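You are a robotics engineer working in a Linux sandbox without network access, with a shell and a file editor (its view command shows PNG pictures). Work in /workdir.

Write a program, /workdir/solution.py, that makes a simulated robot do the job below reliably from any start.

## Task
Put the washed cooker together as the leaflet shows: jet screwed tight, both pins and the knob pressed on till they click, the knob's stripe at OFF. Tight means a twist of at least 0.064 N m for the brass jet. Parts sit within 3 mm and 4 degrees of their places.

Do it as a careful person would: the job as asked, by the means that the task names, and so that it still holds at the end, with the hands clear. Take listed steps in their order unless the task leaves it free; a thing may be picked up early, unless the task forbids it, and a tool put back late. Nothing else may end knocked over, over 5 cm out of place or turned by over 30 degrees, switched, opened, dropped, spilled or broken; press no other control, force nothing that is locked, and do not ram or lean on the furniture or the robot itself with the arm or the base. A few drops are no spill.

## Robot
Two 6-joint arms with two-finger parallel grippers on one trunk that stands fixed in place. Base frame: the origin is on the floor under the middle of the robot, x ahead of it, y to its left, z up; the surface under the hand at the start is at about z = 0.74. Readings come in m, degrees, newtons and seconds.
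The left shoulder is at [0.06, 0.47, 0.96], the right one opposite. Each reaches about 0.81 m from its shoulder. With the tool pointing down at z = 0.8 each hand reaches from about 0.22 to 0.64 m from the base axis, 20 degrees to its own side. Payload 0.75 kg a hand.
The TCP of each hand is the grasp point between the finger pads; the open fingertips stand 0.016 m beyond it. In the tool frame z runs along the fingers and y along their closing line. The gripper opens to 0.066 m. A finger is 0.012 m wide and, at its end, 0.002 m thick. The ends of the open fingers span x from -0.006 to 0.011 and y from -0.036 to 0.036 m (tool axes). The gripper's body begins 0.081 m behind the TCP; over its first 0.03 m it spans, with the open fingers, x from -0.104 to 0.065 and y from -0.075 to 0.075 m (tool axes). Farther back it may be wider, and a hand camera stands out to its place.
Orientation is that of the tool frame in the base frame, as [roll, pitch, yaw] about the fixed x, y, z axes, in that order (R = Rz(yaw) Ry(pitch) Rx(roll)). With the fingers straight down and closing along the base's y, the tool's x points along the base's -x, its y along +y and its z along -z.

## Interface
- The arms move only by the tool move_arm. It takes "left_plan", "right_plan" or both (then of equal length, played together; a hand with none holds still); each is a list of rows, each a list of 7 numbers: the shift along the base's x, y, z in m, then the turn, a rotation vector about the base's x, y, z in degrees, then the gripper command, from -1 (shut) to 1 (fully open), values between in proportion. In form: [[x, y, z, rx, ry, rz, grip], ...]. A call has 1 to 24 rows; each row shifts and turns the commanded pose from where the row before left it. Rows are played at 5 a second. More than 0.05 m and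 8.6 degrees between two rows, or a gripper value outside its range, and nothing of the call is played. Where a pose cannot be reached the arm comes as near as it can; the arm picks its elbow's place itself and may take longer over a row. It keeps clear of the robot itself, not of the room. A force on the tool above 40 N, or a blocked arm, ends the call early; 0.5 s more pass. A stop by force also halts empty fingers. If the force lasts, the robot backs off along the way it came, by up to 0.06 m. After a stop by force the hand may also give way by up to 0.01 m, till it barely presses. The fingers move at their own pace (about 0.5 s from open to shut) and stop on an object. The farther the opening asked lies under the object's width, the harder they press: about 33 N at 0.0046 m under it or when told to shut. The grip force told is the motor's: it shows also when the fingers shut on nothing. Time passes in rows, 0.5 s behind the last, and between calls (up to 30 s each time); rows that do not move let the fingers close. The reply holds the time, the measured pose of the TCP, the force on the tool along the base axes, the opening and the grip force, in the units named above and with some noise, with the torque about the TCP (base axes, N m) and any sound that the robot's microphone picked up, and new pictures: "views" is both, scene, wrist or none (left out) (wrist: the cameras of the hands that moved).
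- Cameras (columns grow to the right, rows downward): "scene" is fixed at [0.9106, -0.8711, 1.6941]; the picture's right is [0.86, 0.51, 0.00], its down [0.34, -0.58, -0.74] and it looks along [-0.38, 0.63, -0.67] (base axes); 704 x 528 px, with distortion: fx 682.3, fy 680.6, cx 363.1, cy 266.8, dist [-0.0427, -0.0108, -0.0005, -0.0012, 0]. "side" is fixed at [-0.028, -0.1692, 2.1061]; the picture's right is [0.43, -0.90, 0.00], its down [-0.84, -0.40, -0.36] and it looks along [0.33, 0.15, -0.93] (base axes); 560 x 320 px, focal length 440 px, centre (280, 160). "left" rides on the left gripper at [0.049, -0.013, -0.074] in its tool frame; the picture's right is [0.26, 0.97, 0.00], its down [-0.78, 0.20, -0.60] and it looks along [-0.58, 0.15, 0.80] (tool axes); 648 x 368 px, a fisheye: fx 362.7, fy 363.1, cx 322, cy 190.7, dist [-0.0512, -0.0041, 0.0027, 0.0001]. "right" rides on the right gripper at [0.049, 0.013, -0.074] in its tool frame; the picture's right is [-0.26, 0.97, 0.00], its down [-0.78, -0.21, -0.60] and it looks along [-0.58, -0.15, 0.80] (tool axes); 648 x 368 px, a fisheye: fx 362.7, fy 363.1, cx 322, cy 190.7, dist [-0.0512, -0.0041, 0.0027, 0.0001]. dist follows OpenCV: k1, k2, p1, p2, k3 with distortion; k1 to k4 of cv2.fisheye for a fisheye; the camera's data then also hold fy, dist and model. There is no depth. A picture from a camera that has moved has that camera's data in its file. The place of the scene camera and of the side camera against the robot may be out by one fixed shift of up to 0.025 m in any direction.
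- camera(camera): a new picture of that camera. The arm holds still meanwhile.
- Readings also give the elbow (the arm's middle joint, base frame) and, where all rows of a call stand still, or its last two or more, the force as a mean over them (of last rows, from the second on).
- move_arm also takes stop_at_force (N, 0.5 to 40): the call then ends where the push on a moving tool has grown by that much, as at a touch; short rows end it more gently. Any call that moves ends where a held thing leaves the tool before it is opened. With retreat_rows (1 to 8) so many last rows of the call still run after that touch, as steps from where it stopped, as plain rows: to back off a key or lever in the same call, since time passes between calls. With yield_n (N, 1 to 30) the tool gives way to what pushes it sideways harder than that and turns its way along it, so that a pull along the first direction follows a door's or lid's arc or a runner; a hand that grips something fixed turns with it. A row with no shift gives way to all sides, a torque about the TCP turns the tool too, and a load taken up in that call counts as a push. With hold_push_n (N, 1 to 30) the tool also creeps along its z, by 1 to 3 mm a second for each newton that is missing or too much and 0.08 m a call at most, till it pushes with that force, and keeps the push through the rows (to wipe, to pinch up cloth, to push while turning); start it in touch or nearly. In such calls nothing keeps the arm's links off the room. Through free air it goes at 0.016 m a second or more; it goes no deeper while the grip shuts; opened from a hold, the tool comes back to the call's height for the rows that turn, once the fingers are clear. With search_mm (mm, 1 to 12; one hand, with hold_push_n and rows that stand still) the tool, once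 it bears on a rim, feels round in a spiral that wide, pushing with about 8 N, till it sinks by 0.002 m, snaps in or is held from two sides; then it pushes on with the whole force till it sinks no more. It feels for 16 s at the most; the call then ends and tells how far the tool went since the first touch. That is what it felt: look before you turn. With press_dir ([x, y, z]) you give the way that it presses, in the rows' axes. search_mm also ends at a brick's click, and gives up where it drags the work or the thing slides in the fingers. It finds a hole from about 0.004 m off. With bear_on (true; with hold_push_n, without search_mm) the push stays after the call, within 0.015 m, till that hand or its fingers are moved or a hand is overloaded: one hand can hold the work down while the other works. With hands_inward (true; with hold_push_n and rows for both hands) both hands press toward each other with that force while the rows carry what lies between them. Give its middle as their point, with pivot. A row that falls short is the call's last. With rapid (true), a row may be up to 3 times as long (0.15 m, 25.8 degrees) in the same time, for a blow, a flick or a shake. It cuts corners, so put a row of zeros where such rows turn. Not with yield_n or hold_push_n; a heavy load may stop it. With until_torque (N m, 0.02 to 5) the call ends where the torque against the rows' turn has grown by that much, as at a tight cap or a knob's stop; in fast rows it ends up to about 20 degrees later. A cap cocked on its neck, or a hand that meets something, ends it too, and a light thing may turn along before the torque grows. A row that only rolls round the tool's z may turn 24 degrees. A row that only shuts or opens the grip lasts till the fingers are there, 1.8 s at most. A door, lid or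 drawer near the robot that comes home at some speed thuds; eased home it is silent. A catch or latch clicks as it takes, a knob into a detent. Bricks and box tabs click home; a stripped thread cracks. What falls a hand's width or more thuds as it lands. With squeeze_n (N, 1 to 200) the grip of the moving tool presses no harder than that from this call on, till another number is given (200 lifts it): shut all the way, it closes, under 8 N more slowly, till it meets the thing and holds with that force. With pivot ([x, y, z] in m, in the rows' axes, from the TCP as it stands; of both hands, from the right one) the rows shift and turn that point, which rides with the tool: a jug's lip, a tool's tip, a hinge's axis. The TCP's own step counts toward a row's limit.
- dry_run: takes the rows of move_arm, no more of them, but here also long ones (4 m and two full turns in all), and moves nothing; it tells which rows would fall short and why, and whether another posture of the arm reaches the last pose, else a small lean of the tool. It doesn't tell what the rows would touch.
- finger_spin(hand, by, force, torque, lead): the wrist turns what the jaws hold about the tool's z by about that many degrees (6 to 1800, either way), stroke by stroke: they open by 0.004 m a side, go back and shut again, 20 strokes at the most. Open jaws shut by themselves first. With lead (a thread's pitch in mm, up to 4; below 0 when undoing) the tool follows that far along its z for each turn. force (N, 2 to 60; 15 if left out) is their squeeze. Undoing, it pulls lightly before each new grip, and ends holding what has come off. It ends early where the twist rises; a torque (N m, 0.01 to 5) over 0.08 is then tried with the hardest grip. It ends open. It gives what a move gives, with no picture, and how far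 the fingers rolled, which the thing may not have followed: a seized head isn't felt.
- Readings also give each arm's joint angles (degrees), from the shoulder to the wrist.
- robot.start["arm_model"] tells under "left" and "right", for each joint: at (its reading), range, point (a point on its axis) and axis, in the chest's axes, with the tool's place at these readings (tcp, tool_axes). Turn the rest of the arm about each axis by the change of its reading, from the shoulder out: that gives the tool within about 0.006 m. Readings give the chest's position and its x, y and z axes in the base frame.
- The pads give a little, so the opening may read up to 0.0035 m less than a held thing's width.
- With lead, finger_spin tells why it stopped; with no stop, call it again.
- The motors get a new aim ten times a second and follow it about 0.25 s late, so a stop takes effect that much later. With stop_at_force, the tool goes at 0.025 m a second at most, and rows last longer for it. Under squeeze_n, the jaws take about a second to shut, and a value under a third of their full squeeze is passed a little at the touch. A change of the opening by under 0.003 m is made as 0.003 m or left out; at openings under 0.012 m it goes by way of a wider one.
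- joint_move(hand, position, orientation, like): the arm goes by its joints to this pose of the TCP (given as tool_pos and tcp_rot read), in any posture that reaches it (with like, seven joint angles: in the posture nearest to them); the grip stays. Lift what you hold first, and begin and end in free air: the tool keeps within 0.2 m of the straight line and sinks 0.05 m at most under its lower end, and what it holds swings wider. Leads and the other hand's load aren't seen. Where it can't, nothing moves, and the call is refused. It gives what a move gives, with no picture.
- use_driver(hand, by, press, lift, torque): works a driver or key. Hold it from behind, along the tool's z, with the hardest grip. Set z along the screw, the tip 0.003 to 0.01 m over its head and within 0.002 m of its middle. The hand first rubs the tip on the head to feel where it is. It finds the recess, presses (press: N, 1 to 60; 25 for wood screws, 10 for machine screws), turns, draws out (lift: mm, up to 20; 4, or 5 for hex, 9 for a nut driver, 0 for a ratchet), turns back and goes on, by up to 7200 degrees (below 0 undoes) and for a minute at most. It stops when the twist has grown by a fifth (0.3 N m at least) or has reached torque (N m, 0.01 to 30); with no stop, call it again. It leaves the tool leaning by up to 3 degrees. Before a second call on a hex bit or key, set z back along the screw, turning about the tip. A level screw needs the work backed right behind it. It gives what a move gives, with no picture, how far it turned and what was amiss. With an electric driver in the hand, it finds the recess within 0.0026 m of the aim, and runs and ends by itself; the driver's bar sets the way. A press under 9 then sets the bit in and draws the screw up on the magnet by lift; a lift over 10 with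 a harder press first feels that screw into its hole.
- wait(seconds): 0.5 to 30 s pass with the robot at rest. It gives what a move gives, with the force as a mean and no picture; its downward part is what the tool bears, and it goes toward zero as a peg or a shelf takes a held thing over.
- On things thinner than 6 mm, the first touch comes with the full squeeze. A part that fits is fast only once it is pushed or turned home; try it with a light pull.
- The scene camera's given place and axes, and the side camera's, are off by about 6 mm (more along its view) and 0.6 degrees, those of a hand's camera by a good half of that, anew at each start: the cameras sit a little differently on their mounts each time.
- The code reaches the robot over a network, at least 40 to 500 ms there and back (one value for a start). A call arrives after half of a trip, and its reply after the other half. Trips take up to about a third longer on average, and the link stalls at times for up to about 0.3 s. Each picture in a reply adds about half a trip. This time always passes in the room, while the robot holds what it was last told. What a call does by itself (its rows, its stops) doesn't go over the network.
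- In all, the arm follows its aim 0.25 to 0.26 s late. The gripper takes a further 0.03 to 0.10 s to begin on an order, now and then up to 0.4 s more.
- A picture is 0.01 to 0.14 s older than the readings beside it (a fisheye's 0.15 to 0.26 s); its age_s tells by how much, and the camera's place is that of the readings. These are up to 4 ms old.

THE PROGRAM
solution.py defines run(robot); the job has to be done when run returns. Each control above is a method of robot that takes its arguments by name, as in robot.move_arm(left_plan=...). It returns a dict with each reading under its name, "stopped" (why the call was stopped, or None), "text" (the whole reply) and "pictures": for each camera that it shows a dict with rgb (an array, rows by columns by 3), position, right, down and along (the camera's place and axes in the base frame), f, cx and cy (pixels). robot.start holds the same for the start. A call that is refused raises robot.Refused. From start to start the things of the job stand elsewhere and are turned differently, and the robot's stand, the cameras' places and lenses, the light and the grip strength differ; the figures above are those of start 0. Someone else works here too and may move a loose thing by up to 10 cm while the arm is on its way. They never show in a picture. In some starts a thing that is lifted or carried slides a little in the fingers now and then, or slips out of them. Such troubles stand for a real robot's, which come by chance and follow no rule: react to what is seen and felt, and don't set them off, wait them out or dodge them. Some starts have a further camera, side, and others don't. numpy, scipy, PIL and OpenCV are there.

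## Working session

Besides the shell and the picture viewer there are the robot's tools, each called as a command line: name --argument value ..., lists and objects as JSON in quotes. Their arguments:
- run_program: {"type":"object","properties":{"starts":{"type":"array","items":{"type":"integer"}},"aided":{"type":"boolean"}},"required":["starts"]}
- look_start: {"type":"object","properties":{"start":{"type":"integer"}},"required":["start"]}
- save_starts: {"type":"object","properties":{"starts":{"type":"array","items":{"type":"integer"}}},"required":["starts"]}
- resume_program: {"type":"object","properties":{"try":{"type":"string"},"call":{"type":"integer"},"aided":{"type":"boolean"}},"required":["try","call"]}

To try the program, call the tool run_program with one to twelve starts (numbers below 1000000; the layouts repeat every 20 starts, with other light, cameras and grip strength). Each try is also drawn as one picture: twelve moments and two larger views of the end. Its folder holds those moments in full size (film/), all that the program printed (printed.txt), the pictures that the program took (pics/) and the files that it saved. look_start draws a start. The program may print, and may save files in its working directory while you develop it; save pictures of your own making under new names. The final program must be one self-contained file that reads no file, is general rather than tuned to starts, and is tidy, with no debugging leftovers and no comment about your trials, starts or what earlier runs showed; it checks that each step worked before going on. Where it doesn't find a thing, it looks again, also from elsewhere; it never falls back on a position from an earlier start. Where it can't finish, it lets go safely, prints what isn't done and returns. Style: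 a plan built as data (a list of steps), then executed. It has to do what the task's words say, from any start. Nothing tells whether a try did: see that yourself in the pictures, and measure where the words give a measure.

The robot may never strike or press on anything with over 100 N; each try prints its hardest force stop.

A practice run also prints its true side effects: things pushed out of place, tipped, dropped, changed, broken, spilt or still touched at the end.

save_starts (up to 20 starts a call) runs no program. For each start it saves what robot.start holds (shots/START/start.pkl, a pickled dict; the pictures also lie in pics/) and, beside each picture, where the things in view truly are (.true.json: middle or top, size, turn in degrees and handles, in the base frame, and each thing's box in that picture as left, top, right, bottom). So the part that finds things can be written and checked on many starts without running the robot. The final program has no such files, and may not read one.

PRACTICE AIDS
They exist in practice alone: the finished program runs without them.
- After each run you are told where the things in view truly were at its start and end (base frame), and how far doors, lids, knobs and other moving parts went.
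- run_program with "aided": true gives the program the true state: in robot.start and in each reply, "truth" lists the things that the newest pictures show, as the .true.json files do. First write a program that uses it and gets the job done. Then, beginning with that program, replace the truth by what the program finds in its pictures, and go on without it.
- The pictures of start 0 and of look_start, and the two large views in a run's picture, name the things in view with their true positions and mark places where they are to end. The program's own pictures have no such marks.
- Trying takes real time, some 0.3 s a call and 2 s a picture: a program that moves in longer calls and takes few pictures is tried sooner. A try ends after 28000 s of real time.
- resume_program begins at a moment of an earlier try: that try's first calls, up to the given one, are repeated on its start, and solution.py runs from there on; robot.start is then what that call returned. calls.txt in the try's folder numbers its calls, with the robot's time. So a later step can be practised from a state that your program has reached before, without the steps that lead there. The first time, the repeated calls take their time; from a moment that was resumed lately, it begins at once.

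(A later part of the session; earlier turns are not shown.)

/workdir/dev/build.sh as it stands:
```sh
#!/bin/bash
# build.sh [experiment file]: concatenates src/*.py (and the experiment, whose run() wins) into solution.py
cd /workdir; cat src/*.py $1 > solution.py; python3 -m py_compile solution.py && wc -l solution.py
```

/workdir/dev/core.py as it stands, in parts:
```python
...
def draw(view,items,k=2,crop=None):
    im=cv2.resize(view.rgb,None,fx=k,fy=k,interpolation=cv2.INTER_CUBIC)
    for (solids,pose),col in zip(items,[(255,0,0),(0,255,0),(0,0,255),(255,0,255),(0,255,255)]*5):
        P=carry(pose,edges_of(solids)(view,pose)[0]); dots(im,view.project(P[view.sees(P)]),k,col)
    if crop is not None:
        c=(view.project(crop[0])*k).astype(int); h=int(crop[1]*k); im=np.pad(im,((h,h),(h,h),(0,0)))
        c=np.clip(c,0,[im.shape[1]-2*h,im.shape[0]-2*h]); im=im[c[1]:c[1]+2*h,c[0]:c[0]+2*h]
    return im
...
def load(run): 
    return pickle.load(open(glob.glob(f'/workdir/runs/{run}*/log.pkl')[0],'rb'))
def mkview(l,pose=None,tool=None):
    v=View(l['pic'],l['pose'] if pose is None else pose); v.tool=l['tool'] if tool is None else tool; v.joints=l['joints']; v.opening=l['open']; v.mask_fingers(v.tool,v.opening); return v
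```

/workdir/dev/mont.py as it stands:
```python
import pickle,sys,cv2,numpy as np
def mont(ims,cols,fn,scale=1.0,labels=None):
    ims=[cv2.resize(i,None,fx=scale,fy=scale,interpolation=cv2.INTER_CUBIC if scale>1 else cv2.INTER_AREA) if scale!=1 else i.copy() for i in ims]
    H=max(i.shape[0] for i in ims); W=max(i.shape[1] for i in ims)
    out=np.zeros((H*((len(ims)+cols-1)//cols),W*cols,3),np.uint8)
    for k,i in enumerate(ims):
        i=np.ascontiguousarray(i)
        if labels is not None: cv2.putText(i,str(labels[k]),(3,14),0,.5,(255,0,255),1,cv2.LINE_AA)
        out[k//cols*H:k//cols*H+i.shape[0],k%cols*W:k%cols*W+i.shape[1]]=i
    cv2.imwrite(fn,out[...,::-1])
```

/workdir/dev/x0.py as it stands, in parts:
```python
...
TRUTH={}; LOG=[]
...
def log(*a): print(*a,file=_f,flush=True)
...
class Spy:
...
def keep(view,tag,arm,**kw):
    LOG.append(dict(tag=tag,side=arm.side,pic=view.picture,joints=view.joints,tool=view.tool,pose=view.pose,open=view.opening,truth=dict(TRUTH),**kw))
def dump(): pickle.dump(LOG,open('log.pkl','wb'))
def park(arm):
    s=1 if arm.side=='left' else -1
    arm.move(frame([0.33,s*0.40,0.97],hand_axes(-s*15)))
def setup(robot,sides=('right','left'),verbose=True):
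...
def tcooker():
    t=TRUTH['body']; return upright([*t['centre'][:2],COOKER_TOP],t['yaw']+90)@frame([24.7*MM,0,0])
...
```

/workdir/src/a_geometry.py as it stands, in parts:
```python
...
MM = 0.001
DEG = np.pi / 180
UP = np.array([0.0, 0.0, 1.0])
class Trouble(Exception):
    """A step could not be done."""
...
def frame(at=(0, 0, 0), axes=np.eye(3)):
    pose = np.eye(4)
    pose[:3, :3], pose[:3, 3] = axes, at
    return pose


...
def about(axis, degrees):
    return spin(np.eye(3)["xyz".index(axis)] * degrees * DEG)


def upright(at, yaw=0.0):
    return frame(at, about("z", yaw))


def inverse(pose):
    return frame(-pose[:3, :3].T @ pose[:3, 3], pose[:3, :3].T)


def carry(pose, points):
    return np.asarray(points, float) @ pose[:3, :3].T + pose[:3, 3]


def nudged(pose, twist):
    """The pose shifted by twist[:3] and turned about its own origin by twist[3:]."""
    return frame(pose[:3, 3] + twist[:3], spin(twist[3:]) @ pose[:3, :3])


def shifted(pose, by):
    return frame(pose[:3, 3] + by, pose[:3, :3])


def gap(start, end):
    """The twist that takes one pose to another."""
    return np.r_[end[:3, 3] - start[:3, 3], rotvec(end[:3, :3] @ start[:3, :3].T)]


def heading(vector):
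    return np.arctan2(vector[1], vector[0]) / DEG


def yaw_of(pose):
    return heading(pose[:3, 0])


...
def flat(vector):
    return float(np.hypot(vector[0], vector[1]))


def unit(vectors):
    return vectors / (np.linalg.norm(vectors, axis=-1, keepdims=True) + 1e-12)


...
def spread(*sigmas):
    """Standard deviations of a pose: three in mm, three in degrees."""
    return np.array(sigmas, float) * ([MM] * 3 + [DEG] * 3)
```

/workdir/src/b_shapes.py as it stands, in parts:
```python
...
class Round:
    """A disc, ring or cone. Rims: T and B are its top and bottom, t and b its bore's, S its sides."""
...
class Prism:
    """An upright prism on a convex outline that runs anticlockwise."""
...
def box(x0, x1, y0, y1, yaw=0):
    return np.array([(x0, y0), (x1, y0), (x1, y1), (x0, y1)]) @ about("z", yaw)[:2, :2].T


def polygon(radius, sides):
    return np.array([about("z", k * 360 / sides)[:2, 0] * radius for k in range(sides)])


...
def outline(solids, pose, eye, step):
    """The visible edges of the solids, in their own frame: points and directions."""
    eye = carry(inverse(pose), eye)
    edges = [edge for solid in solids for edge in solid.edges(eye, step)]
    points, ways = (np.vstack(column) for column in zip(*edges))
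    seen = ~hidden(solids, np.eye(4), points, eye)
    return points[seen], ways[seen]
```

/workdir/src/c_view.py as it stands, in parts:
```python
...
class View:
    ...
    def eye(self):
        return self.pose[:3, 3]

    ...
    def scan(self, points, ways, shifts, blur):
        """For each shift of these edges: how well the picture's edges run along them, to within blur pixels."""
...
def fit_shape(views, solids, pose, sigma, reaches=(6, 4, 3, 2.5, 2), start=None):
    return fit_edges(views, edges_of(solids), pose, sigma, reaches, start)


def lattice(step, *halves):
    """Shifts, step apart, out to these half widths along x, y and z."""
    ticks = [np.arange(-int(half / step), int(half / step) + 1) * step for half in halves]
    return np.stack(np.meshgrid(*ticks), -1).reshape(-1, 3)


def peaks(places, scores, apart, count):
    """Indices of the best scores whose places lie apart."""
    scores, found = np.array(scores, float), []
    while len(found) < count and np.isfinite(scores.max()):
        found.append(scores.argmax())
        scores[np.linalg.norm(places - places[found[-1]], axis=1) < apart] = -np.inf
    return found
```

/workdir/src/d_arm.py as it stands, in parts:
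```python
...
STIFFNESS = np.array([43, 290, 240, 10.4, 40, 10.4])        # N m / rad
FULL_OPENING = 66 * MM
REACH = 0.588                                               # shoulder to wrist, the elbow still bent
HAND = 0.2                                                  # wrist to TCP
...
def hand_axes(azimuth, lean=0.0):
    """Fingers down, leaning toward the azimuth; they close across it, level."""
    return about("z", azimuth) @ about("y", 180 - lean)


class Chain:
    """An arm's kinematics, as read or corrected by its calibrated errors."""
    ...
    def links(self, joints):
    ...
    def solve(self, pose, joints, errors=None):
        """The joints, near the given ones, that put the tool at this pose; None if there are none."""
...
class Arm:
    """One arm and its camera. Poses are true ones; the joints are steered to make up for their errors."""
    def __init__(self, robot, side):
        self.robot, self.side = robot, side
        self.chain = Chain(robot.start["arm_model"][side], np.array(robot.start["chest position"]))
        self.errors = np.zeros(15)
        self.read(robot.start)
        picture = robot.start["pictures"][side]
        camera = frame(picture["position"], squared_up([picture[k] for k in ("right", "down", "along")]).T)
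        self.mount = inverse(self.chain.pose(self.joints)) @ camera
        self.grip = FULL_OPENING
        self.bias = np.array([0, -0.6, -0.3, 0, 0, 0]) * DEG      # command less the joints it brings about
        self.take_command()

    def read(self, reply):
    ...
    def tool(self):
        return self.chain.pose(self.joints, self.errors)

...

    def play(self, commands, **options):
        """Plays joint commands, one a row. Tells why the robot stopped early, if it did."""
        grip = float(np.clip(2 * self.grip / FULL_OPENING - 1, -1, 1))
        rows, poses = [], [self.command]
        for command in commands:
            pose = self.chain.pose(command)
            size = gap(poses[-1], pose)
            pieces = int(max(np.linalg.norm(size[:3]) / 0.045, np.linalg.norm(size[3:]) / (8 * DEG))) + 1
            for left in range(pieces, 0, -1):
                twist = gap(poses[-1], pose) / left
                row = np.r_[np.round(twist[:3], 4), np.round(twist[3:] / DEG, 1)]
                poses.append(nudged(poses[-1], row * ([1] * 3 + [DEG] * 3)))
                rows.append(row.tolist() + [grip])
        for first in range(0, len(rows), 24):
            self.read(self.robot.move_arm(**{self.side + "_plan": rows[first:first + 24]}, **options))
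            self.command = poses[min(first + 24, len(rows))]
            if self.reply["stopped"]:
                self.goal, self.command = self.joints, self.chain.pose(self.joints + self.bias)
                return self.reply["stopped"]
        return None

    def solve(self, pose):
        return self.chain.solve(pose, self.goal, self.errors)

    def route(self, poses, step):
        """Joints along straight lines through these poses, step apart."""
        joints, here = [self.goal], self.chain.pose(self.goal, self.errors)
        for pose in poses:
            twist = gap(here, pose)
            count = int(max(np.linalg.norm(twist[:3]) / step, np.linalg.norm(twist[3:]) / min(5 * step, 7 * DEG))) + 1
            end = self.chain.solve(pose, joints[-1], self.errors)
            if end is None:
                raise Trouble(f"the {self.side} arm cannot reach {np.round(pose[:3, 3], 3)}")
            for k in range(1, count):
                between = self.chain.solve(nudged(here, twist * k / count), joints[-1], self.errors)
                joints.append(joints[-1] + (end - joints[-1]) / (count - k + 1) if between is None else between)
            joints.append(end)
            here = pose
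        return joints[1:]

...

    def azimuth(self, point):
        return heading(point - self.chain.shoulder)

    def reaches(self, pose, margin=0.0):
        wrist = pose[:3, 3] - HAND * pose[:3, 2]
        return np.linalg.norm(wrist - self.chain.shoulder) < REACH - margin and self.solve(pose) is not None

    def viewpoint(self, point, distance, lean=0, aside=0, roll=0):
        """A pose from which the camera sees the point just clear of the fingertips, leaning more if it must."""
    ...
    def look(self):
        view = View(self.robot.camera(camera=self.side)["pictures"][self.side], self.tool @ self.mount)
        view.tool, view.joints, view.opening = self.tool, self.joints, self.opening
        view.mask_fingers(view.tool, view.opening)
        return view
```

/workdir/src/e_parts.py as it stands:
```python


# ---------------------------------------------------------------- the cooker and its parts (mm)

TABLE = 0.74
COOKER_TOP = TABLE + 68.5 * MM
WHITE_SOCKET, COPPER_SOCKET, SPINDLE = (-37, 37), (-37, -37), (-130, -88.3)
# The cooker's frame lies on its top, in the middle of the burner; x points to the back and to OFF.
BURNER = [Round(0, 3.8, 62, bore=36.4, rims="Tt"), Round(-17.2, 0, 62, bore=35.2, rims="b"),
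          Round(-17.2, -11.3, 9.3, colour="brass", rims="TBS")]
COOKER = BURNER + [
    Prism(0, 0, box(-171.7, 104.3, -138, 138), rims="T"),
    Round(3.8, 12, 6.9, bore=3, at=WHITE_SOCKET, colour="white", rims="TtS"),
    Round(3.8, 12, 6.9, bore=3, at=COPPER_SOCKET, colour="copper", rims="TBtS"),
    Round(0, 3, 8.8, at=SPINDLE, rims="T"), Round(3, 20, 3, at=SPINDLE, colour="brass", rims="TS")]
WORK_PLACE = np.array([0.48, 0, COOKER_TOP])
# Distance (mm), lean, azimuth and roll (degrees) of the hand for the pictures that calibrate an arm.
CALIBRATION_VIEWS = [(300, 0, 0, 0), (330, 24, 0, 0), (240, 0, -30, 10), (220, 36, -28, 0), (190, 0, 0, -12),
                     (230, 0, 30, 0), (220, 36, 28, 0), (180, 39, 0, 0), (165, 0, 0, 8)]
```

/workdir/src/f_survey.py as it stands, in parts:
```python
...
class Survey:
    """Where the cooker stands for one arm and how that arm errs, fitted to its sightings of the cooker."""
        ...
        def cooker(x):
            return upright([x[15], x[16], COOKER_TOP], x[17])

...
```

View /workdir/tmp/a.png

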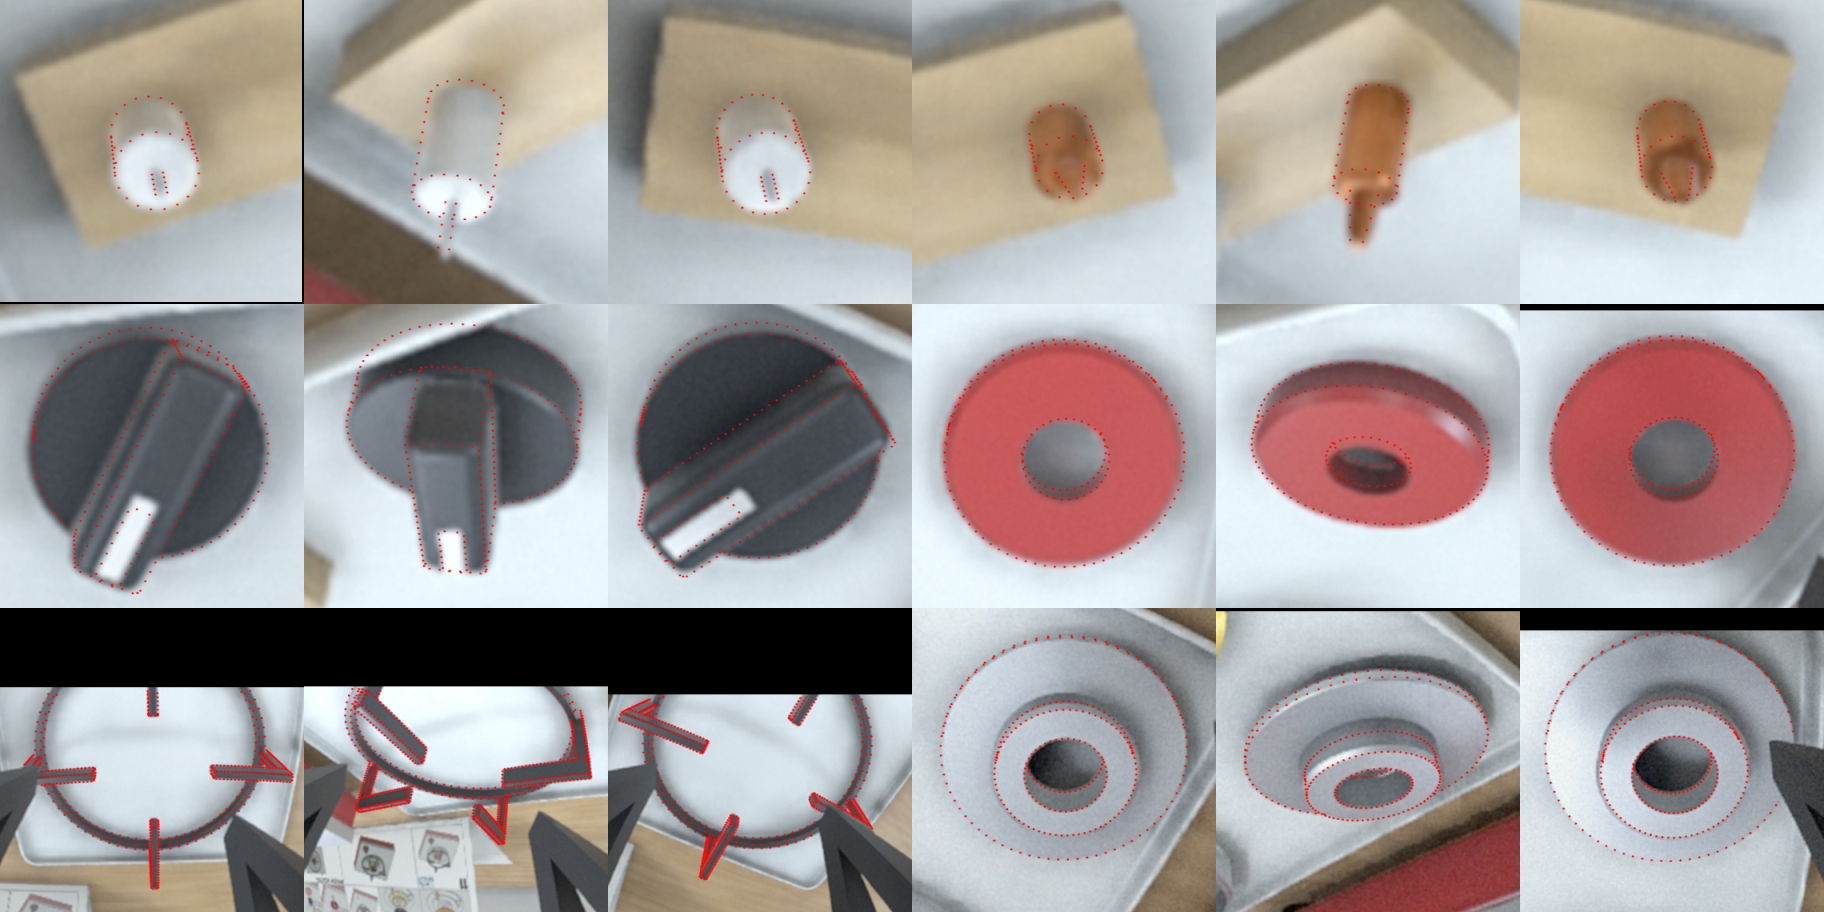

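```bash
cd /workdir/dev
python3 - <<'E'
s=open('../src/d_arm.py').read()
s=s.replace("FULL_OPENING = 66","FRICTION = np.array([0.3, 0.6, 0.28, 0.2, 0.2, 0.4]) * DEG  # how far a moving joint trails its command\nFULL_OPENING = 66")
s=s.replace('''        self.bias = np.array([0, -0.6, -0.3, 0, 0, 0]) * DEG      # command less the joints it brings about
''','''        self.bias = np.array([0, -0.3, -0.2, 0, 0, 0]) * DEG     # what the command needs beyond friction and push
        self.drag, self.push = np.zeros(6), np.zeros(6)
''')
a=s.index("    def play(self"); b=s.index("    def solve(self, pose):")
s=s[:a]+'''    def play(self, route, push=None, **options):
        """Takes the joints along a route, a row a point, while the hand's push grows to the given wrench.

        Tells why the robot stopped early, if it did.
        """
        grip = float(np.clip(2 * self.grip / FULL_OPENING - 1, -1, 1))
        pushes = np.linspace(self.push, np.zeros(6) if push is None else push, len(route) + 1)[1:]
        rows, poses = [], [self.command]
        for joints, self.push in zip(route, pushes):
            self.drag = np.clip(self.drag + (joints - self.goal) / (0.1 * DEG), -1, 1)
            self.goal = joints
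            self.order = (joints + self.bias + FRICTION * self.drag
                          + self.chain.links(joints)[1].T @ self.push / STIFFNESS)
            pose = self.chain.pose(self.order)
            size = gap(poses[-1], pose)
            pieces = int(max(np.linalg.norm(size[:3]) / 0.045, np.linalg.norm(size[3:]) / (8 * DEG))) + 1
            for left in range(pieces, 0, -1):
                twist = gap(poses[-1], pose) / left
                row = np.r_[np.round(twist[:3], 4), np.round(twist[3:] / DEG, 1)]
                poses.append(nudged(poses[-1], row * ([1] * 3 + [DEG] * 3)))
                rows.append(row.tolist() + [grip])
        for first in range(0, len(rows), 24):
            self.read(self.robot.move_arm(**{self.side + "_plan": rows[first:first + 24]}, **options))
            self.command = poses[min(first + 24, len(rows))]
            if self.reply["stopped"]:
                self.goal, self.command, self.push = self.joints, self.chain.pose(self.joints), np.zeros(6)
                return self.reply["stopped"]
        return None

'''+s[b:]
a=s.index("    def route(self"); b=s.index("    def azimuth(self")
s=s[:a]+'''    def route(self, poses, step, start=None):
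        """Joints along straight lines through these poses, step apart."""
        joints = [self.goal if start is None else start]
        here = self.chain.pose(joints[0], self.errors)
        for pose in poses:
            twist = gap(here, pose)
            count = int(max(np.linalg.norm(twist[:3]) / step, np.linalg.norm(twist[3:]) / min(8 * step, 7 * DEG))) + 1
            end = self.chain.solve(pose, joints[-1], self.errors)
            if end is None:
                raise Trouble(f"the {self.side} arm cannot reach {np.round(pose[:3, 3], 3)}")
            for k in range(1, count):
                between = self.chain.solve(nudged(here, twist * k / count), joints[-1], self.errors)
                joints.append(joints[-1] + (end - joints[-1]) / (count - k + 1) if between is None else between)
            joints.append(end)
            here = pose
        return joints[1:]

    def move(self, *poses, step=25 * MM, **options):
        return self.play(self.route(poses, step), **options)

    def rest(self, rows=1, **options):
        return self.play([self.goal] * rows, **{"push": self.push, **options})

    def set_grip(self, opening, **options):
        self.grip = opening
        return self.rest(3, **options)

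    def settle(self, pose, within=1.5 * MM, tries=5):
        """Comes down onto a pose, always the same way so that friction repeats, till it is met."""
        out = unit((pose[:3, 3] - self.chain.shoulder) * [1, 1, 0])
        aside = shifted(pose, (-4 * out + 6 * np.cross(UP, out) + 14 * UP) * MM)
        for _ in range(tries):
            route = self.route([aside], 12 * MM)
            stopped = self.play(route + self.route([pose], 2.5 * MM, route[-1]))
            if stopped:
                return stopped
            miss = gap(self.tool, pose)
            if flat(miss) < within and abs(miss[2]) < max(2 * within, 1.5 * MM) and flat(miss[3:]) < 0.8 * DEG:
                break
            self.bias = np.clip(self.bias + 0.85 * (self.goal - self.joints), -3 * DEG, 3 * DEG)
        return None

'''+s[b:]
open('../src/d_arm.py','w').write(s)
E
cat >> ../src/e_parts.py <<'E'


class Part:
    """A loose part. Its frame lies under its middle; seat is that point on the finished cooker.

    width is its size between the fingers, tip the fingertips' height over its foot, entry the height over its
    seat where it first meets its mate, and period the turn after which it looks the same (0 if round).
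    """

    def __init__(self, name, side, solids, seat, entry, width, tip, period=0, aside=0, ahead=0):
        self.name, self.side, self.solids, self.period = name, side, solids, period
        self.seat, self.entry, self.width, self.tip = np.array(seat) * MM, entry * MM, width * MM, tip * MM
        self.aside, self.ahead = aside * MM, ahead * MM
        self.height = max(solid.high for solid in solids)


JET = Part("brass jet", "right", [Prism(0, 16.7, polygon(7.5, 6), "brass"), Round(16.7, 20, 6.5, top=4, colour="brass", rims="T")],
           seat=(0, 0, -11.3), entry=7, width=13, tip=4, period=60)
TUBE = Part("mixing tube", "right", [Round(0, 33.6, 12.5, bore=9.6)], seat=(0, 0, -17.2), entry=26, width=25, tip=17)
SENSOR = Part("flame sensor", "left", [Round(0, 7, 2.5, colour="copper", rims="S"), Round(7, 22, 4.3, colour="copper"),
                                       Round(22, 31.5, 2, top=0.8, colour="copper", rims="S")],
              seat=(*COPPER_SOCKET, 5), entry=7, width=8.6, tip=9.5)
SPARK = Part("spark pin", "left", [Round(0, 7, 2.5, rims="S"), Round(7, 23.2, 5.1, colour="white"), Round(23.2, 32, 0.7, rims="S")],
             seat=(*WHITE_SOCKET, 5), entry=7, width=10, tip=9.5)
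HEAD = Part("burner head", "right", [Round(0, 7, 33, bore=13, rims=""), Round(7, 10.3, 42.1, bore=13, rims="TB"),
                                     Round(10.3, 23, 22.5, bore=13, rims="TBtS")],
            seat=(0, 0, -3.2), entry=20, width=45, tip=13)
CROWN = Part("burner crown", "right", [Round(0, 1, 37, bore=24.2, colour="brass", rims="Tb"),
                                       Round(1, 7, 37, bore=24.2, top=28, colour="brass", rims="T"),
                                       Round(7, 21, 28, bore=24.2, colour="brass", rims="TtS")],
             seat=(0, 0, 7.3), entry=13, width=56, tip=9)
CAP = Part("burner cap", "right", [Round(0, 7.5, 20, colour="black", rims=""), Round(7.5, 14.5, 29.5, colour="black", rims="TBS")],
           seat=(0, 0, 21.3), entry=7, width=59, tip=4)
RING = Part("drip ring", "right", [Round(0, 17, 87.2, bore=85, rims="TBtS"), Round(0, 1.3, 85, bore=63, rims="Tt")],
            seat=(0, 0, 0), entry=5, width=2, tip=4.5, aside=86)
COLLAR = Part("knob collar", "left", [Round(0, 8, 25, bore=9, colour="red")], seat=(*SPINDLE, 0), entry=21, width=50, tip=2)
KNOB = Part("knob", "left", [Round(0, 10, 18.8, colour="black"), Prism(10, 24.5, box(-18.3, 18.3, -5.2, 5.2), "black"),
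                             Prism(24.5, 24.5, box(5.5, 17.5, -2, 2), "white", rims="T")],
            seat=(*SPINDLE, 9), entry=12, width=10.4, tip=12, period=360)
SUPPORT = Part("pan support", "left", [Round(0, 10, 94.5, bore=89.7, colour="black", rims="TBtb")] + [
    solid for yaw in range(0, 360, 90) for solid in (Prism(48, 59.5, box(40, 98.5, -2.7, 2.7, yaw), "black"),
                                                     Prism(3, 48, box(90.5, 98.5, -2.7, 2.7, yaw), "black", rims="S"))],
               seat=(0, 0, 0), entry=19, width=5.4, tip=44, period=90, ahead=-48)
E
cat > ../src/g_work.py <<'E'


# ---------------------------------------------------------------- grasping

PAD = np.array([3, 0, 9]) * MM            # tool frame: where the pads take a part
FINGERTIP = np.array([8, 0, 15.5]) * MM   # and their lowest corner


def grasp_pose(part, foot, azimuth, lean):
    """The tool's pose for holding a part whose foot is at this point."""
    axes = hand_axes(azimuth, lean)
    between = foot + about("z", azimuth) @ [part.ahead, part.aside, part.tip]
    return frame(between - np.r_[(axes @ PAD)[:2], (axes @ FINGERTIP)[2]], axes)


def least_lean(arm, poses_at):
    """The smallest lean at which the arm reaches all the poses that a lean gives."""
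    return next((lean for lean in range(0, 50, 2) if all(arm.reaches(pose) for pose in poses_at(lean))), None)


def locate(views, part, guess, within):
    shifts = lattice(1.5 * MM, within, within, 0)
    scores = 0
    for view in views:
        points, ways = outline(part.solids, guess, view.eye, 2.5 * MM)
        scores = scores + view.scan(carry(guess, points), ways @ guess[:3, :3].T, shifts, 2.0)
    fits = [fit_shape(views, part.solids, shifted(guess, shifts[k]), spread(3, 3, 0.7, 0.3, 0.3, 4 if part.period else 0))
            for k in peaks(shifts, scores, 3 * MM, 3)]
    return max(fits, key=lambda fit: fit.matched)
E
python3 - <<'E'
s=open('x0.py').read()
s=s.replace("def park(arm):",'''MOVES=[]
_play=Arm.play
def _logged(self,route,push=None,**o):
    r=_play(self,route,push,**o)
    MOVES.append(dict(side=self.side,n=self.robot.n,goal=self.goal,order=self.order,drag=self.drag,joints=self.joints,push=self.push,F=self.force,T=self.torque,open=self.opening,rows=len(route),text=self.reply['text']))
    return r
Arm.play=_logged
def dump(): pickle.dump(LOG,open('log.pkl','wb')); pickle.dump(MOVES,open('moves.pkl','wb'))
def checkpoint(robot,arms,name,**extra):
    st={s:{k:v for k,v in a.__dict__.items() if k not in('robot','chain','survey','reply')} for s,a in arms.items()}
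    sv={s:(a.survey.sightings,a.survey.cooker) for s,a in arms.items() if hasattr(a,'survey')}
    pickle.dump((robot.n,robot.start,st,sv,dict(TRUTH),extra),open(f'cp_{name}.pkl','wb')); log('checkpoint',name,'call',robot.n); print('checkpoint',name,'call',robot.n)
def restore(robot,run,name):
    import glob
    n,start,st,sv,T,extra=pickle.load(open(glob.glob(f'/workdir/runs/{run}*/cp_{name}.pkl')[0],'rb')); robot.n=n; robot.start=start; TRUTH.update(T); arms={}
    for s in st:
        a=arms[s]=Arm.__new__(Arm); a.__dict__.update(st[s]); a.robot=robot; a.chain=Chain(start['arm_model'][s],np.array(start['chest position']))
        if s in sv: a.survey=Survey(a); a.survey.sightings,a.survey.cooker=sv[s]
    return arms,extra
def mm(g): return np.r_[g[:3]*1e3,g[3:]/DEG]
def park(arm):''')
s=s.replace("def dump(): pickle.dump(LOG,open('log.pkl','wb'))\n","")
s+='''
NAME={'jet':JET,'tube':TUBE,'sensor':SENSOR,'spark':SPARK,'head':HEAD,'crown':CROWN,'cap':CAP,'ring':RING,'collar':COLLAR,'knob':KNOB,'supp':SUPPORT}
def own(arm,n):
    t=TRUTH[n]; return arm.survey.cooker@inverse(tcooker())@upright([*t['centre'][:2],t['foot_top_z'][0]],t['yaw']+90)
def rel(n):
    t=TRUTH[n]; p=carry(inverse(tcooker()),[*t['centre'][:2],t['foot_top_z'][0]]); return f"{n} truth in cooker {p*1e3} top {(t['foot_top_z'][1]-COOKER_TOP)*1e3:.1f} yaw {t['yaw']-TRUTH['body']['yaw']} tilt {t['tilt']}"
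def state(arm,tag=''):
    log(f'  [{arm.robot.n}]',tag,'miss',mm(gap(arm.chain.pose(arm.goal,arm.errors),arm.tool)),'F',arm.force,'T',np.round(arm.torque*100),'open',round(arm.opening*1e3,1),arm.reply[arm.side+'_finger_force'])
def xpick(arm,n,lean,azimuth=None,squeeze=200):
    part=NAME[n]; P=own(arm,n); mid=P[:3,3]+UP*part.height/2; az=arm.azimuth(mid) if azimuth is None else azimuth
    arm.grip=min(66*MM,part.width+22*MM)
    pose=arm.viewpoint(mid,.24 if n in('ring','supp') else .16,0,round(az-arm.azimuth(mid)))
    up=max(pose[2,3],.90); arm.move(shifted(arm.tool,UP*max(0,up-arm.tool[2,3])),shifted(pose,UP*(up-pose[2,3])),pose); arm.rest(); v=arm.look(); keep(v,n,arm)
    fit=locate([v],part,own(arm,n),8*MM); log(n,'look1',mm(gap(own(arm,n),fit.pose)),round(fit.share,2))
    if part.period: az=yaw_of(fit.pose)+round((az-yaw_of(fit.pose))/min(part.period,180))*min(part.period,180)
    G=grasp_pose(part,fit.pose[:3,3],az,lean); H=shifted(G,UP*(part.height-part.tip+6*MM))
    arm.move(shifted(H,UP*.015)); arm.settle(H,1*MM); state(arm,'hover'); v2=arm.look(); keep(v2,n,arm)
    fit=fit_shape([v,v2],part.solids,fit.pose,spread(3,3,.7,.3,.3,4 if part.period else 0)); log(n,'look2',mm(gap(own(arm,n),fit.pose)),round(fit.share,2))
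    G=grasp_pose(part,fit.pose[:3,3],az,lean); arm.move(G,step=2.5*MM); state(arm,'down')
    v3=arm.look(); keep(v3,n,arm); f3=fit_shape([v3],part.solids,fit.pose,spread(2,2,2,.3,.3,0)); log(n,'look3',mm(gap(fit.pose,f3.pose)),round(f3.share,2))
    arm.set_grip(0,squeeze_n=squeeze); arm.rest(4); state(arm,'closed'); held=inverse(arm.tool)@fit.pose; held[1,3]=(inverse(G)@fit.pose)[1,3]
    arm.move(shifted(G,UP*.03),step=8*MM); arm.move(shifted(G,UP*(.87-fit.pose[2,3]))); arm.rest(); state(arm,'lifted')
    v4=arm.look(); keep(v4,n+' held',arm,held=held); f4=fit_shape([v4],part.solids,arm.tool@held,spread(1,1,1,2,2,2 if part.period else 0)); log(n,'held',mm(gap(arm.tool@held,f4.pose)),round(f4.share,2),'truth',mm(gap(arm.tool@held,own(arm,n)))[:3],TRUTH[n]['tilt'])
    return held
def over(arm,part,held,height,azimuth,off=(0,0)):
    """tool pose with the held part upright, its foot `height` over its seat"""
    foot=carry(arm.survey.cooker,part.seat)+[off[0],off[1],height]; G=inverse(held)
    return upright(foot,azimuth-heading(G[:3,1])+90)@G
'''
open('x0.py','w').write(s)
E
cat > x1.py <<'E'


def run(robot):
    robot=Spy(robot)
    try:
        arms=setup(robot); park(arms['left']); checkpoint(robot,arms,'cal'); arm=arms['right']
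        seat=carry(arm.survey.cooker,JET.seat); az=arm.azimuth(seat)
        lean=least_lean(arm,lambda l:[grasp_pose(JET,seat+UP*h,az+a,l) for h in (0,.03) for a in (-31,31)]); log('lean',lean,'D',flat(seat-arm.chain.shoulder))
        held=xpick(arm,'jet',lean); checkpoint(robot,arms,'jet',held=held,lean=lean)
        arm.move(over(arm,JET,held,.075,az)); H=over(arm,JET,held,JET.entry+6*MM,az); arm.move(shifted(H,UP*.02))
        for k in range(3):
            arm.settle(H,.5*MM); state(arm,'hover'); v=arm.look(); keep(v,'jet hover',arm,held=held); v.blockers=[(JET.solids,arm.tool@held)]
            f=fit_shape([v],COOKER,arm.survey.cooker,spread(3,3,3,1,1,1)); log('cooker',mm(gap(arm.survey.cooker,f.pose)),round(f.share,2),rel('jet'))
        checkpoint(robot,arms,'hover',held=held,lean=lean)
    finally: dump()
E
cat x0.py x1.py > /tmp/x.py; ./build.sh /tmp/x.py
```

```text
896 solution.py
```

run_program --starts '[0]' --aided true

```text
start 0: the program ran to its end; ended at 135 s after 98 calls; force stops 0; side effects: hob jet is still touched; picture: runs/013_start0/film.png
truly, at the start (base frame, m): spare cooker body middle [0.495, 0.034, 0.785], turned -93.0 degrees; mixing tube middle [0.63, -0.381, 0.761], turned -91.0 degrees; burner head middle [0.415, -0.189, 0.755], turned -91.0 degrees; brass burner crown middle [0.414, -0.291, 0.754], turned -91.0 degrees; burner cap middle [0.466, -0.377, 0.751], turned -91.0 degrees; drip ring middle [0.584, -0.241, 0.753], turned -91.0 degrees; spare pan support middle [0.573, 0.329, 0.774], turned -89.0 degrees; knob collar middle [0.4, 0.415, 0.748], turned -89.0 degrees; brass jet middle [0.551, -0.38, 0.754], turned 89.0 degrees; spare cooker knob middle [0.378, 0.347, 0.756], turned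 -121.0 degrees; spark pin middle [0.402, 0.232, 0.765], turned 91.0 degrees; flame sensor middle [0.401, 0.272, 0.765], turned 91.0 degrees; pin block middle [0.402, 0.252, 0.75], turned -89.0 degrees; pan support tray middle [0.519, 0.329, 0.747], turned -89.0 degrees; burner tray middle [0.522, -0.277, 0.747], turned -91.0 degrees
truly, at the end (base frame, m): spare cooker body middle [0.495, 0.034, 0.785], turned -93.0 degrees; mixing tube middle [0.631, -0.381, 0.761], turned -91.0 degrees; burner head middle [0.415, -0.189, 0.755], turned -91.0 degrees; brass burner crown middle [0.414, -0.291, 0.754], turned -91.0 degrees; burner cap middle [0.466, -0.377, 0.751], turned -91.0 degrees; drip ring middle [0.584, -0.241, 0.753], turned -91.0 degrees; spare pan support middle [0.573, 0.329, 0.774], turned -89.0 degrees; knob collar middle [0.4, 0.415, 0.748], turned -89.0 degrees; brass jet middle [0.52, 0.033, 0.82], turned 142.0 degrees; spare cooker knob middle [0.378, 0.347, 0.756], turned -121.0 degrees; pin block middle [0.402, 0.252, 0.75], turned -89.0 degrees; cooker leaflet middle [0.81, 0.049, 0.873], turned -92.0 degrees; pan support tray middle [0.519, 0.329, 0.747], turned -89.0 degrees; burner tray middle [0.522, -0.277, 0.747], turned -91.0 degrees
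checkpoint cal call 69
checkpoint jet call 87
checkpoint hover call 98
```

```bash
cd /workdir; tail -n +23 runs/013_start0/log.txt; cat > dev/show.py <<'E'
from core import *
NAME={'jet':JET,'tube':TUBE,'sensor':SENSOR,'spark':SPARK,'head':HEAD,'crown':CROWN,'cap':CAP,'ring':RING,'collar':COLLAR,'knob':KNOB,'supp':SUPPORT}
L=[l for l in load(sys.argv[1]) if 'pic' in l and l['tag'] not in('cooker','fingers')]
if len(sys.argv)>2: L=eval('L['+sys.argv[2]+']')
ims=[]
for l in L:
    v=mkview(l); v.rgb=(255*(v.rgb/np.percentile(v.rgb,99.5)).clip(0,1)**.75).astype(np.uint8); n=l['tag'].split()[0]
    items=[(NAME[n].solids,v.tool@l['held'])] if 'held' in l and n in NAME else []
    ims.append(draw(v,items,1.4)[0:400,170:730][::-1,::-1])
mont(ims,min(4,len(ims)),'/workdir/tmp/a.png',.8,labels=[l['tag'] for l in L])
E
python3 dev/show.py 013; python3 - <<'E'
import pickle,numpy as np
np.set_printoptions(suppress=True,linewidth=200,precision=2)
M=pickle.load(open('/workdir/runs/013_start0/moves.pkl','rb'))
for m in M[-22:]: print(m['n'],m['side'][0],np.degrees(m['joints']-m['goal']),np.degrees(m['joints']-m['order']),m['drag'])
print(M[-1]['text'])
E
```

```text
checkpoint cal call 69
lean 40 D 0.6909046666190977
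jet look1 [ 0.4 -1.7 -0.3 -0.1  0.  -1.3] 0.87
  [78] hover miss [ 0.4  0.1  0.9  0.  -0.  -0.2] F [-4.3  0.   4.2] T [3. 2. 6.] open 34.9 0.1
jet look2 [-0.2 -1.6  1.3 -0.4  0.3 -3.2] 0.76
  [80] down miss [ 1.3 -1.5  1.2 -0.2 -0.1 -0.3] F [-4.8  0.   3.9] T [ 2. 12.  9.] open 34.9 0.0
jet look3 [-0.6 -0.1 -0.  -0.2  0.3  0. ] 0.72
  [83] closed miss [ 2.4 -0.8  1.5 -0.1 -0.4 -0.2] F [-2.6 -0.6  3.8] T [ 5. 10.  8.] open 13.4 33.3
  [86] lifted miss [-1.5 -0.9 -2.1 -0.3  0.5 -0.2] F [-0.5  0.2 -5. ] T [  9. -10.   3.] open 13.4 32.9
jet held [-0.2 -0.1  0.1  1.4  1.8  3.1] 0.69 truth [ 0.5  0.4 -2.4] 1
checkpoint jet call 87
  [92] hover miss [-0.1  0.3  0.3  0.4 -0.2 -0. ] F [-9.6 -9.9  0.5] T [-10.   8.  -4.] open 13.4 33.2
cooker [ 0.  -0.4  0.5 -0.1 -0.1 -0. ] 0.54 jet truth in cooker [0.3 1.3 2.5] top 23.5 yaw 235.0 tilt 3
  [94] hover miss [-0.3  0.1 -0.9  0.4 -0.2 -0. ] F [-9.2 -9.6  2.3] T [-8.  7. -7.] open 13.4 33.2
cooker [-0.1 -0.1  0.2 -0.1 -0.   0. ] 0.53 jet truth in cooker [0.3 0.3 1.5] top 22.5 yaw 235.0 tilt 3
  [97] hover miss [ 0.3  0.3 -0.9 -0.  -0.1 -0.1] F [-8.6 -7.6  2.4] T [-10.   8.  -6.] open 13.4 32.8
cooker [ 0.2 -0.2  0.4 -0.  -0.1  0.1] 0.53 jet truth in cooker [0.3 0.3 1.5] top 22.5 yaw 235.0 tilt 2
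checkpoint hover call 98
70 r [-0.15  0.65 -0.06 -0.15  0.18  0.22] [ 0.15  0.35 -0.14 -0.03  0.38 -0.18] [-1.    1.    1.   -0.56 -1.    1.  ]
71 r [-0.14  0.88 -0.07 -0.14  0.1   0.22] [ 0.16  0.58 -0.15 -0.03  0.3  -0.18] [-1.    1.    1.   -0.56 -1.    1.  ]
73 r [ 0.05  0.45  0.08  1.6  -0.43 -0.52] [-0.25  0.15  0.    1.8  -0.23 -0.92] [ 1.  1.  1. -1. -1.  1.]
74 r [ 0.08  0.57  0.48  0.89 -0.27 -0.8 ] [ 0.38  0.27  0.96  1.09 -0.07 -1.2 ] [-1.  1. -1. -1. -1.  1.]
75 r [-0.14  0.13 -0.18  2.05 -0.16 -2.14] [ 0.23  0.31  0.71  3.01 -0.19 -3.22] [-1.  1. -1. -1. -1.  1.]
76 r [ 0.22  0.17 -0.03 -0.95  0.24  1.37] [ 0.47  0.46  0.7   1.75  0.08 -1.53] [-1.  1. -1. -1. -1.  1.]
77 r [-0.21 -0.02  0.32 -2.31 -0.18  1.99] [ 0.23  0.42  1.03 -0.42 -0.14  0.26] [-1.  1. -1. -1. -1.  1.]
78 r [ 0.04 -0.07 -0.09  0.77  0.06 -0.62] [ 0.3   0.35  0.89  0.7  -0.05 -0.66] [-1.  1. -1. -1. -1.  1.]
80 r [-0.07 -0.05 -0.19  1.4   0.24 -1.38] [ 0.06  0.37  0.79  1.32 -0.27 -1.42] [-0.57  1.   -1.   -1.    1.    1.  ]
82 r [-0.06  0.02 -0.23 -0.07  0.32  0.05] [ 0.08  0.44  0.75 -0.14 -0.19  0.01] [-0.57  1.   -1.   -1.    1.    1.  ]
83 r [-0.06  0.04 -0.26 -0.07  0.32  0.05] [ 0.08  0.46  0.72 -0.14 -0.19  0.01] [-0.57  1.   -1.   -1.    1.    1.  ]
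84 r [-0.02  0.27 -0.44  0.7   0.11 -0.91] [ 0.11  1.89 -0.02  0.23  0.   -0.16] [-0.57 -1.    1.    1.   -1.   -1.  ]
85 r [ 0.04  0.14  0.15 -0.41  0.32  0.17] [ 0.18  1.76  1.13 -0.88 -0.19  0.93] [-0.57 -1.   -1.    1.    1.   -1.  ]
86 r [ 0.05  0.11  0.08  0.13  0.43 -0.1 ] [ 0.18  1.73  1.06 -0.34 -0.08  0.66] [-0.57 -1.   -1.    1.    1.   -1.  ]
88 r [ 0.13  0.16  0.14  0.52  0.69 -0.75] [-0.21  0.57  1.11  0.05  0.18  0.01] [ 1.  1. -1.  1.  1. -1.]
89 r [ 0.1  -0.04  0.16  0.25  0.16 -0.58] [-0.24  0.38  0.58 -0.06  0.05 -0.23] [ 1.    1.    1.    0.15 -1.    0.02]
90 r [-0.09  0.37 -0.22  0.92  0.94 -1.03] [ 0.17  0.79  0.76  0.45  0.83 -0.28] [-1.  1. -1.  1. -1. -1.]
91 r [ 0.03  0.02 -0.05 -0.27  0.25  0.1 ] [ 0.22  0.75  0.75  0.04  0.94 -0.02] [-1.  1. -1.  1. -1. -1.]
92 r [ 0.01 -0.16  0.47  0.04 -0.74  0.07] [0.23 0.58 1.22 0.12 0.17 0.04] [-1.  1. -1.  1. -1. -1.]
94 r [ 0.02 -0.14  0.66  0.01 -0.95  0.09] [ 0.24  0.61  1.41  0.09 -0.04  0.06] [-1.  1. -1.  1. -1. -1.]
96 r [-0.05 -0.4   0.82  0.13 -0.93 -0.12] [ 0.16  0.34  1.57  0.21 -0.03 -0.16] [-1.  1. -1.  1. -1. -1.]
97 r [ 0.05  0.18 -0.15 -0.35 -0.06  0.38] [ 0.22  0.58  1.3  -0.16  0.06  0.24] [-1.  1. -1.  1. -1. -1.]
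t: 134.2
left_tool_pos: [0.3272, 0.4192, 0.9688]
left_tcp_rot: [175.0, -1.6, 168.1]
left_contact_force: [0.2, -0.7, -0.6]
left_torque: [0.01, 0.02, 0.0]
left_opening: 0.0657
left_finger_force: 0.0
left_joint angles: [14.3, -12.3, 0.0, 121.4, -5.1, 72.9, 3.9]
left_elbow: [0.0551, 0.4709, 1.2659]
right_tool_pos: [0.5184, 0.036, 0.8245]
right_tcp_rot: [-175.3, 38.2, -128.1]
right_contact_force: [-8.6, -7.6, 2.4]
right_torque: [-0.1, 0.08, -0.06]
right_opening: 0.0134
right_finger_force: 32.8
right_joint angles: [48.6, 54.2, 0.0, 56.6, -5.3, 31.0, 1.9]
right_elbow: [0.2439, -0.2609, 1.0869]
right joints allow a turn about the tool's z of: [170.0, -170.0]
chest position: [0.0001, -0.0, 0.9602]
chest axes: [[1.0, 0.0, 0.0], [0.0, 1.0, 0.0], [0.0, 0.0, 1.0]]
```

View /workdir/tmp/a.png

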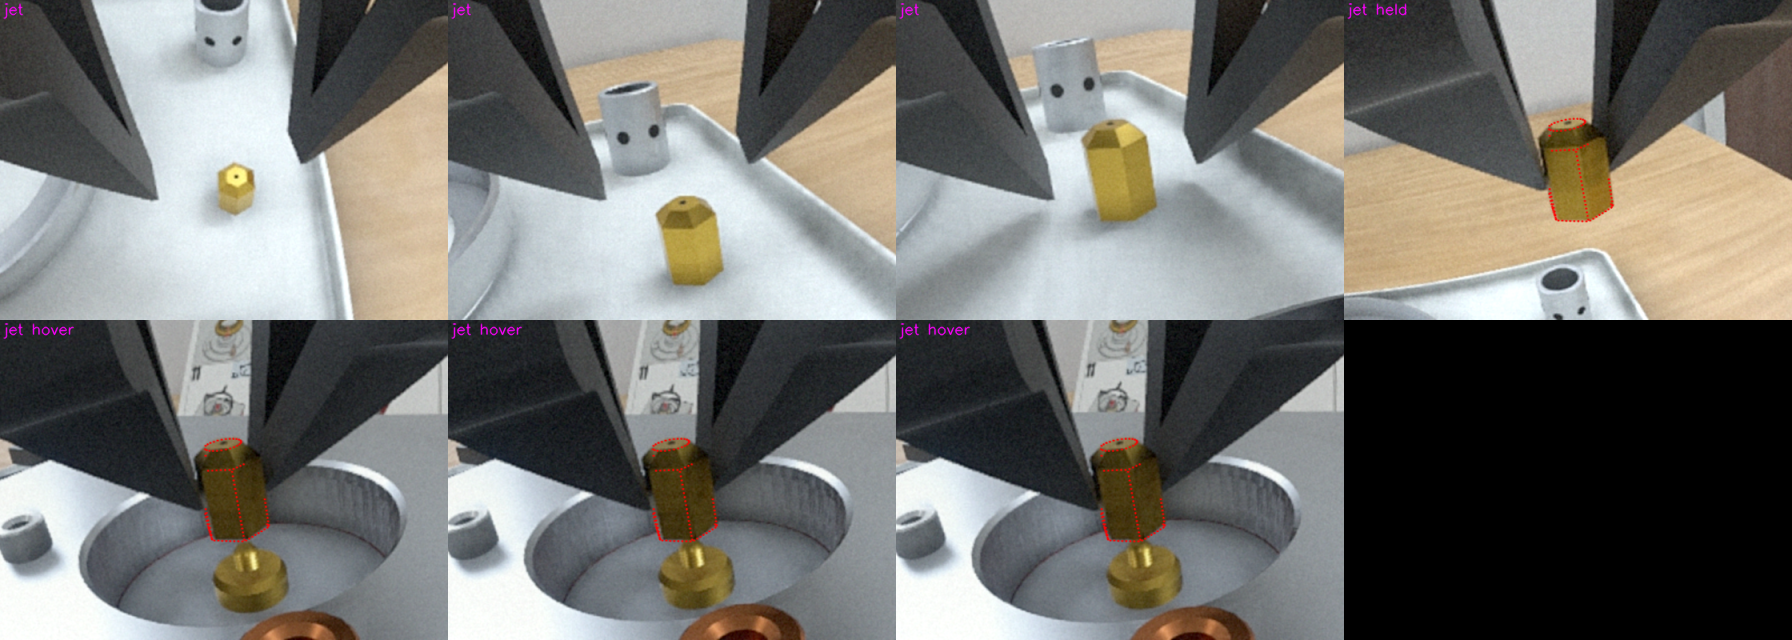

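```bash
cd /workdir/dev; python3 - <<'E'
s=open('../src/d_arm.py').read()
s=s.replace('''            self.bias = np.clip(self.bias + 0.85 * (self.goal - self.joints), -3 * DEG, 3 * DEG)
''','''            jacobian = self.chain.links(self.joints)[1] * np.c_[[1, 1, 1, HAND, HAND, HAND]]
            step = np.linalg.solve(jacobian.T @ jacobian + 0.02 ** 2 * np.eye(6),
                                   jacobian.T @ (miss * [1, 1, 1, HAND, HAND, HAND]))
            self.bias = np.clip(self.bias + 0.8 * step, -3 * DEG, 3 * DEG)
''')
open('../src/d_arm.py','w').write(s)
E
cat > x1.py <<'E'


def down(n): return np.array([0,0,-n,0,0,0.])
def run(robot):
    robot=Spy(robot)
    try:
        arms,X=restore(robot,'013','hover'); arm=arms['right']; held=X['held']; lean=X['lean']
        seat=carry(arm.survey.cooker,JET.seat); az=arm.azimuth(seat)
        v=arm.look(); f=fit_shape([v],JET.solids,arm.tool@held,spread(.7,.7,.7,2,2,2)); log('held',mm(gap(arm.tool@held,f.pose))); held=inverse(arm.tool)@f.pose
        H=over(arm,JET,held,JET.entry+4*MM,az+30); arm.move(shifted(H,UP*.01)); arm.settle(H,.5*MM); state(arm,'hover'); keep(arm.look(),'jet',arm,held=held); log(rel('jet'))
        def where(): return 'foot',(carry(inverse(arm.survey.cooker),(arm.tool@held)[:3,3])-JET.seat)*1e3
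        for h in (8,6,4,2,0):
            arm.move(over(arm,JET,held,h*MM,az+30),step=1*MM); state(arm,h); log(*where(),rel('jet'))
        keep(arm.look(),'jet',arm,held=held); log(rel('jet'))
        h=(arm.tool@held)[2,3]-seat[2]; arm.move(over(arm,JET,held,h,az+30),step=2*MM,push=down(3)); state(arm,'push'); log(*where())
        checkpoint(robot,arms,'on',held=held,lean=lean)
        for k in range(4):
            arm.move(*[over(arm,JET,held,h,az+a) for a in range(25,-31,-5)],push=down(3)); state(arm,'turned'); log(*where()); keep(arm.look(),'jet',arm,held=held); log(rel('jet'))
            arm.set_grip(24*MM,push=None); state(arm,'open'); arm.move(*[over(arm,JET,held,h,az+a) for a in range(-25,31,5)]); state(arm,'back'); log(*where()); keep(arm.look(),'jet',arm,held=held); log(rel('jet'))
            arm.set_grip(0,squeeze_n=10); arm.rest(3); state(arm,'closed')
    finally: dump()
E
cat x0.py x1.py > /tmp/x.py; ./build.sh /tmp/x.py
```

```text
905 solution.py
```

resume_program --try "013_start0" --call 98 --aided true

```text
start 0: the program ran to its end; ended at 206 s after 43 calls; force stops 0; side effects: none; picture: runs/014_start0/film.png
truly, at the start (base frame, m): spare cooker body middle [0.495, 0.034, 0.785], turned -93.0 degrees; mixing tube middle [0.63, -0.381, 0.761], turned -91.0 degrees; burner head middle [0.415, -0.189, 0.755], turned -91.0 degrees; brass burner crown middle [0.414, -0.291, 0.754], turned -91.0 degrees; burner cap middle [0.466, -0.377, 0.751], turned -91.0 degrees; drip ring middle [0.584, -0.241, 0.753], turned -91.0 degrees; spare pan support middle [0.573, 0.329, 0.774], turned -89.0 degrees; knob collar middle [0.4, 0.415, 0.748], turned -89.0 degrees; brass jet middle [0.551, -0.38, 0.754], turned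 89.0 degrees; spare cooker knob middle [0.378, 0.347, 0.756], turned -121.0 degrees; spark pin middle [0.402, 0.232, 0.765], turned 91.0 degrees; flame sensor middle [0.401, 0.272, 0.765], turned 91.0 degrees; pin block middle [0.402, 0.252, 0.75], turned -89.0 degrees; pan support tray middle [0.519, 0.329, 0.747], turned -89.0 degrees; burner tray middle [0.522, -0.277, 0.747], turned -91.0 degrees
truly, at the end (base frame, m): spare cooker body middle [0.495, 0.034, 0.785], turned -93.0 degrees; mixing tube middle [0.631, -0.381, 0.761], turned -91.0 degrees; burner head middle [0.415, -0.189, 0.755], turned -91.0 degrees; brass burner crown middle [0.414, -0.291, 0.754], turned -91.0 degrees; burner cap middle [0.466, -0.377, 0.751], turned -91.0 degrees; drip ring middle [0.584, -0.241, 0.753], turned -91.0 degrees; spare pan support middle [0.573, 0.329, 0.774], turned -89.0 degrees; knob collar middle [0.4, 0.415, 0.748], turned -89.0 degrees; brass jet middle [0.535, 0.022, 0.799], turned -170.0 degrees; spare cooker knob middle [0.378, 0.347, 0.756], turned -121.0 degrees; spark pin middle [0.402, 0.232, 0.765], turned 91.0 degrees; flame sensor middle [0.401, 0.272, 0.765], turned 91.0 degrees; pin block middle [0.402, 0.252, 0.75], turned -89.0 degrees; cooker leaflet middle [0.81, 0.049, 0.873], turned -92.0 degrees; pan support tray middle [0.519, 0.329, 0.747], turned -89.0 degrees; burner tray middle [0.522, -0.277, 0.747], turned -91.0 degrees
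checkpoint on call 113
```

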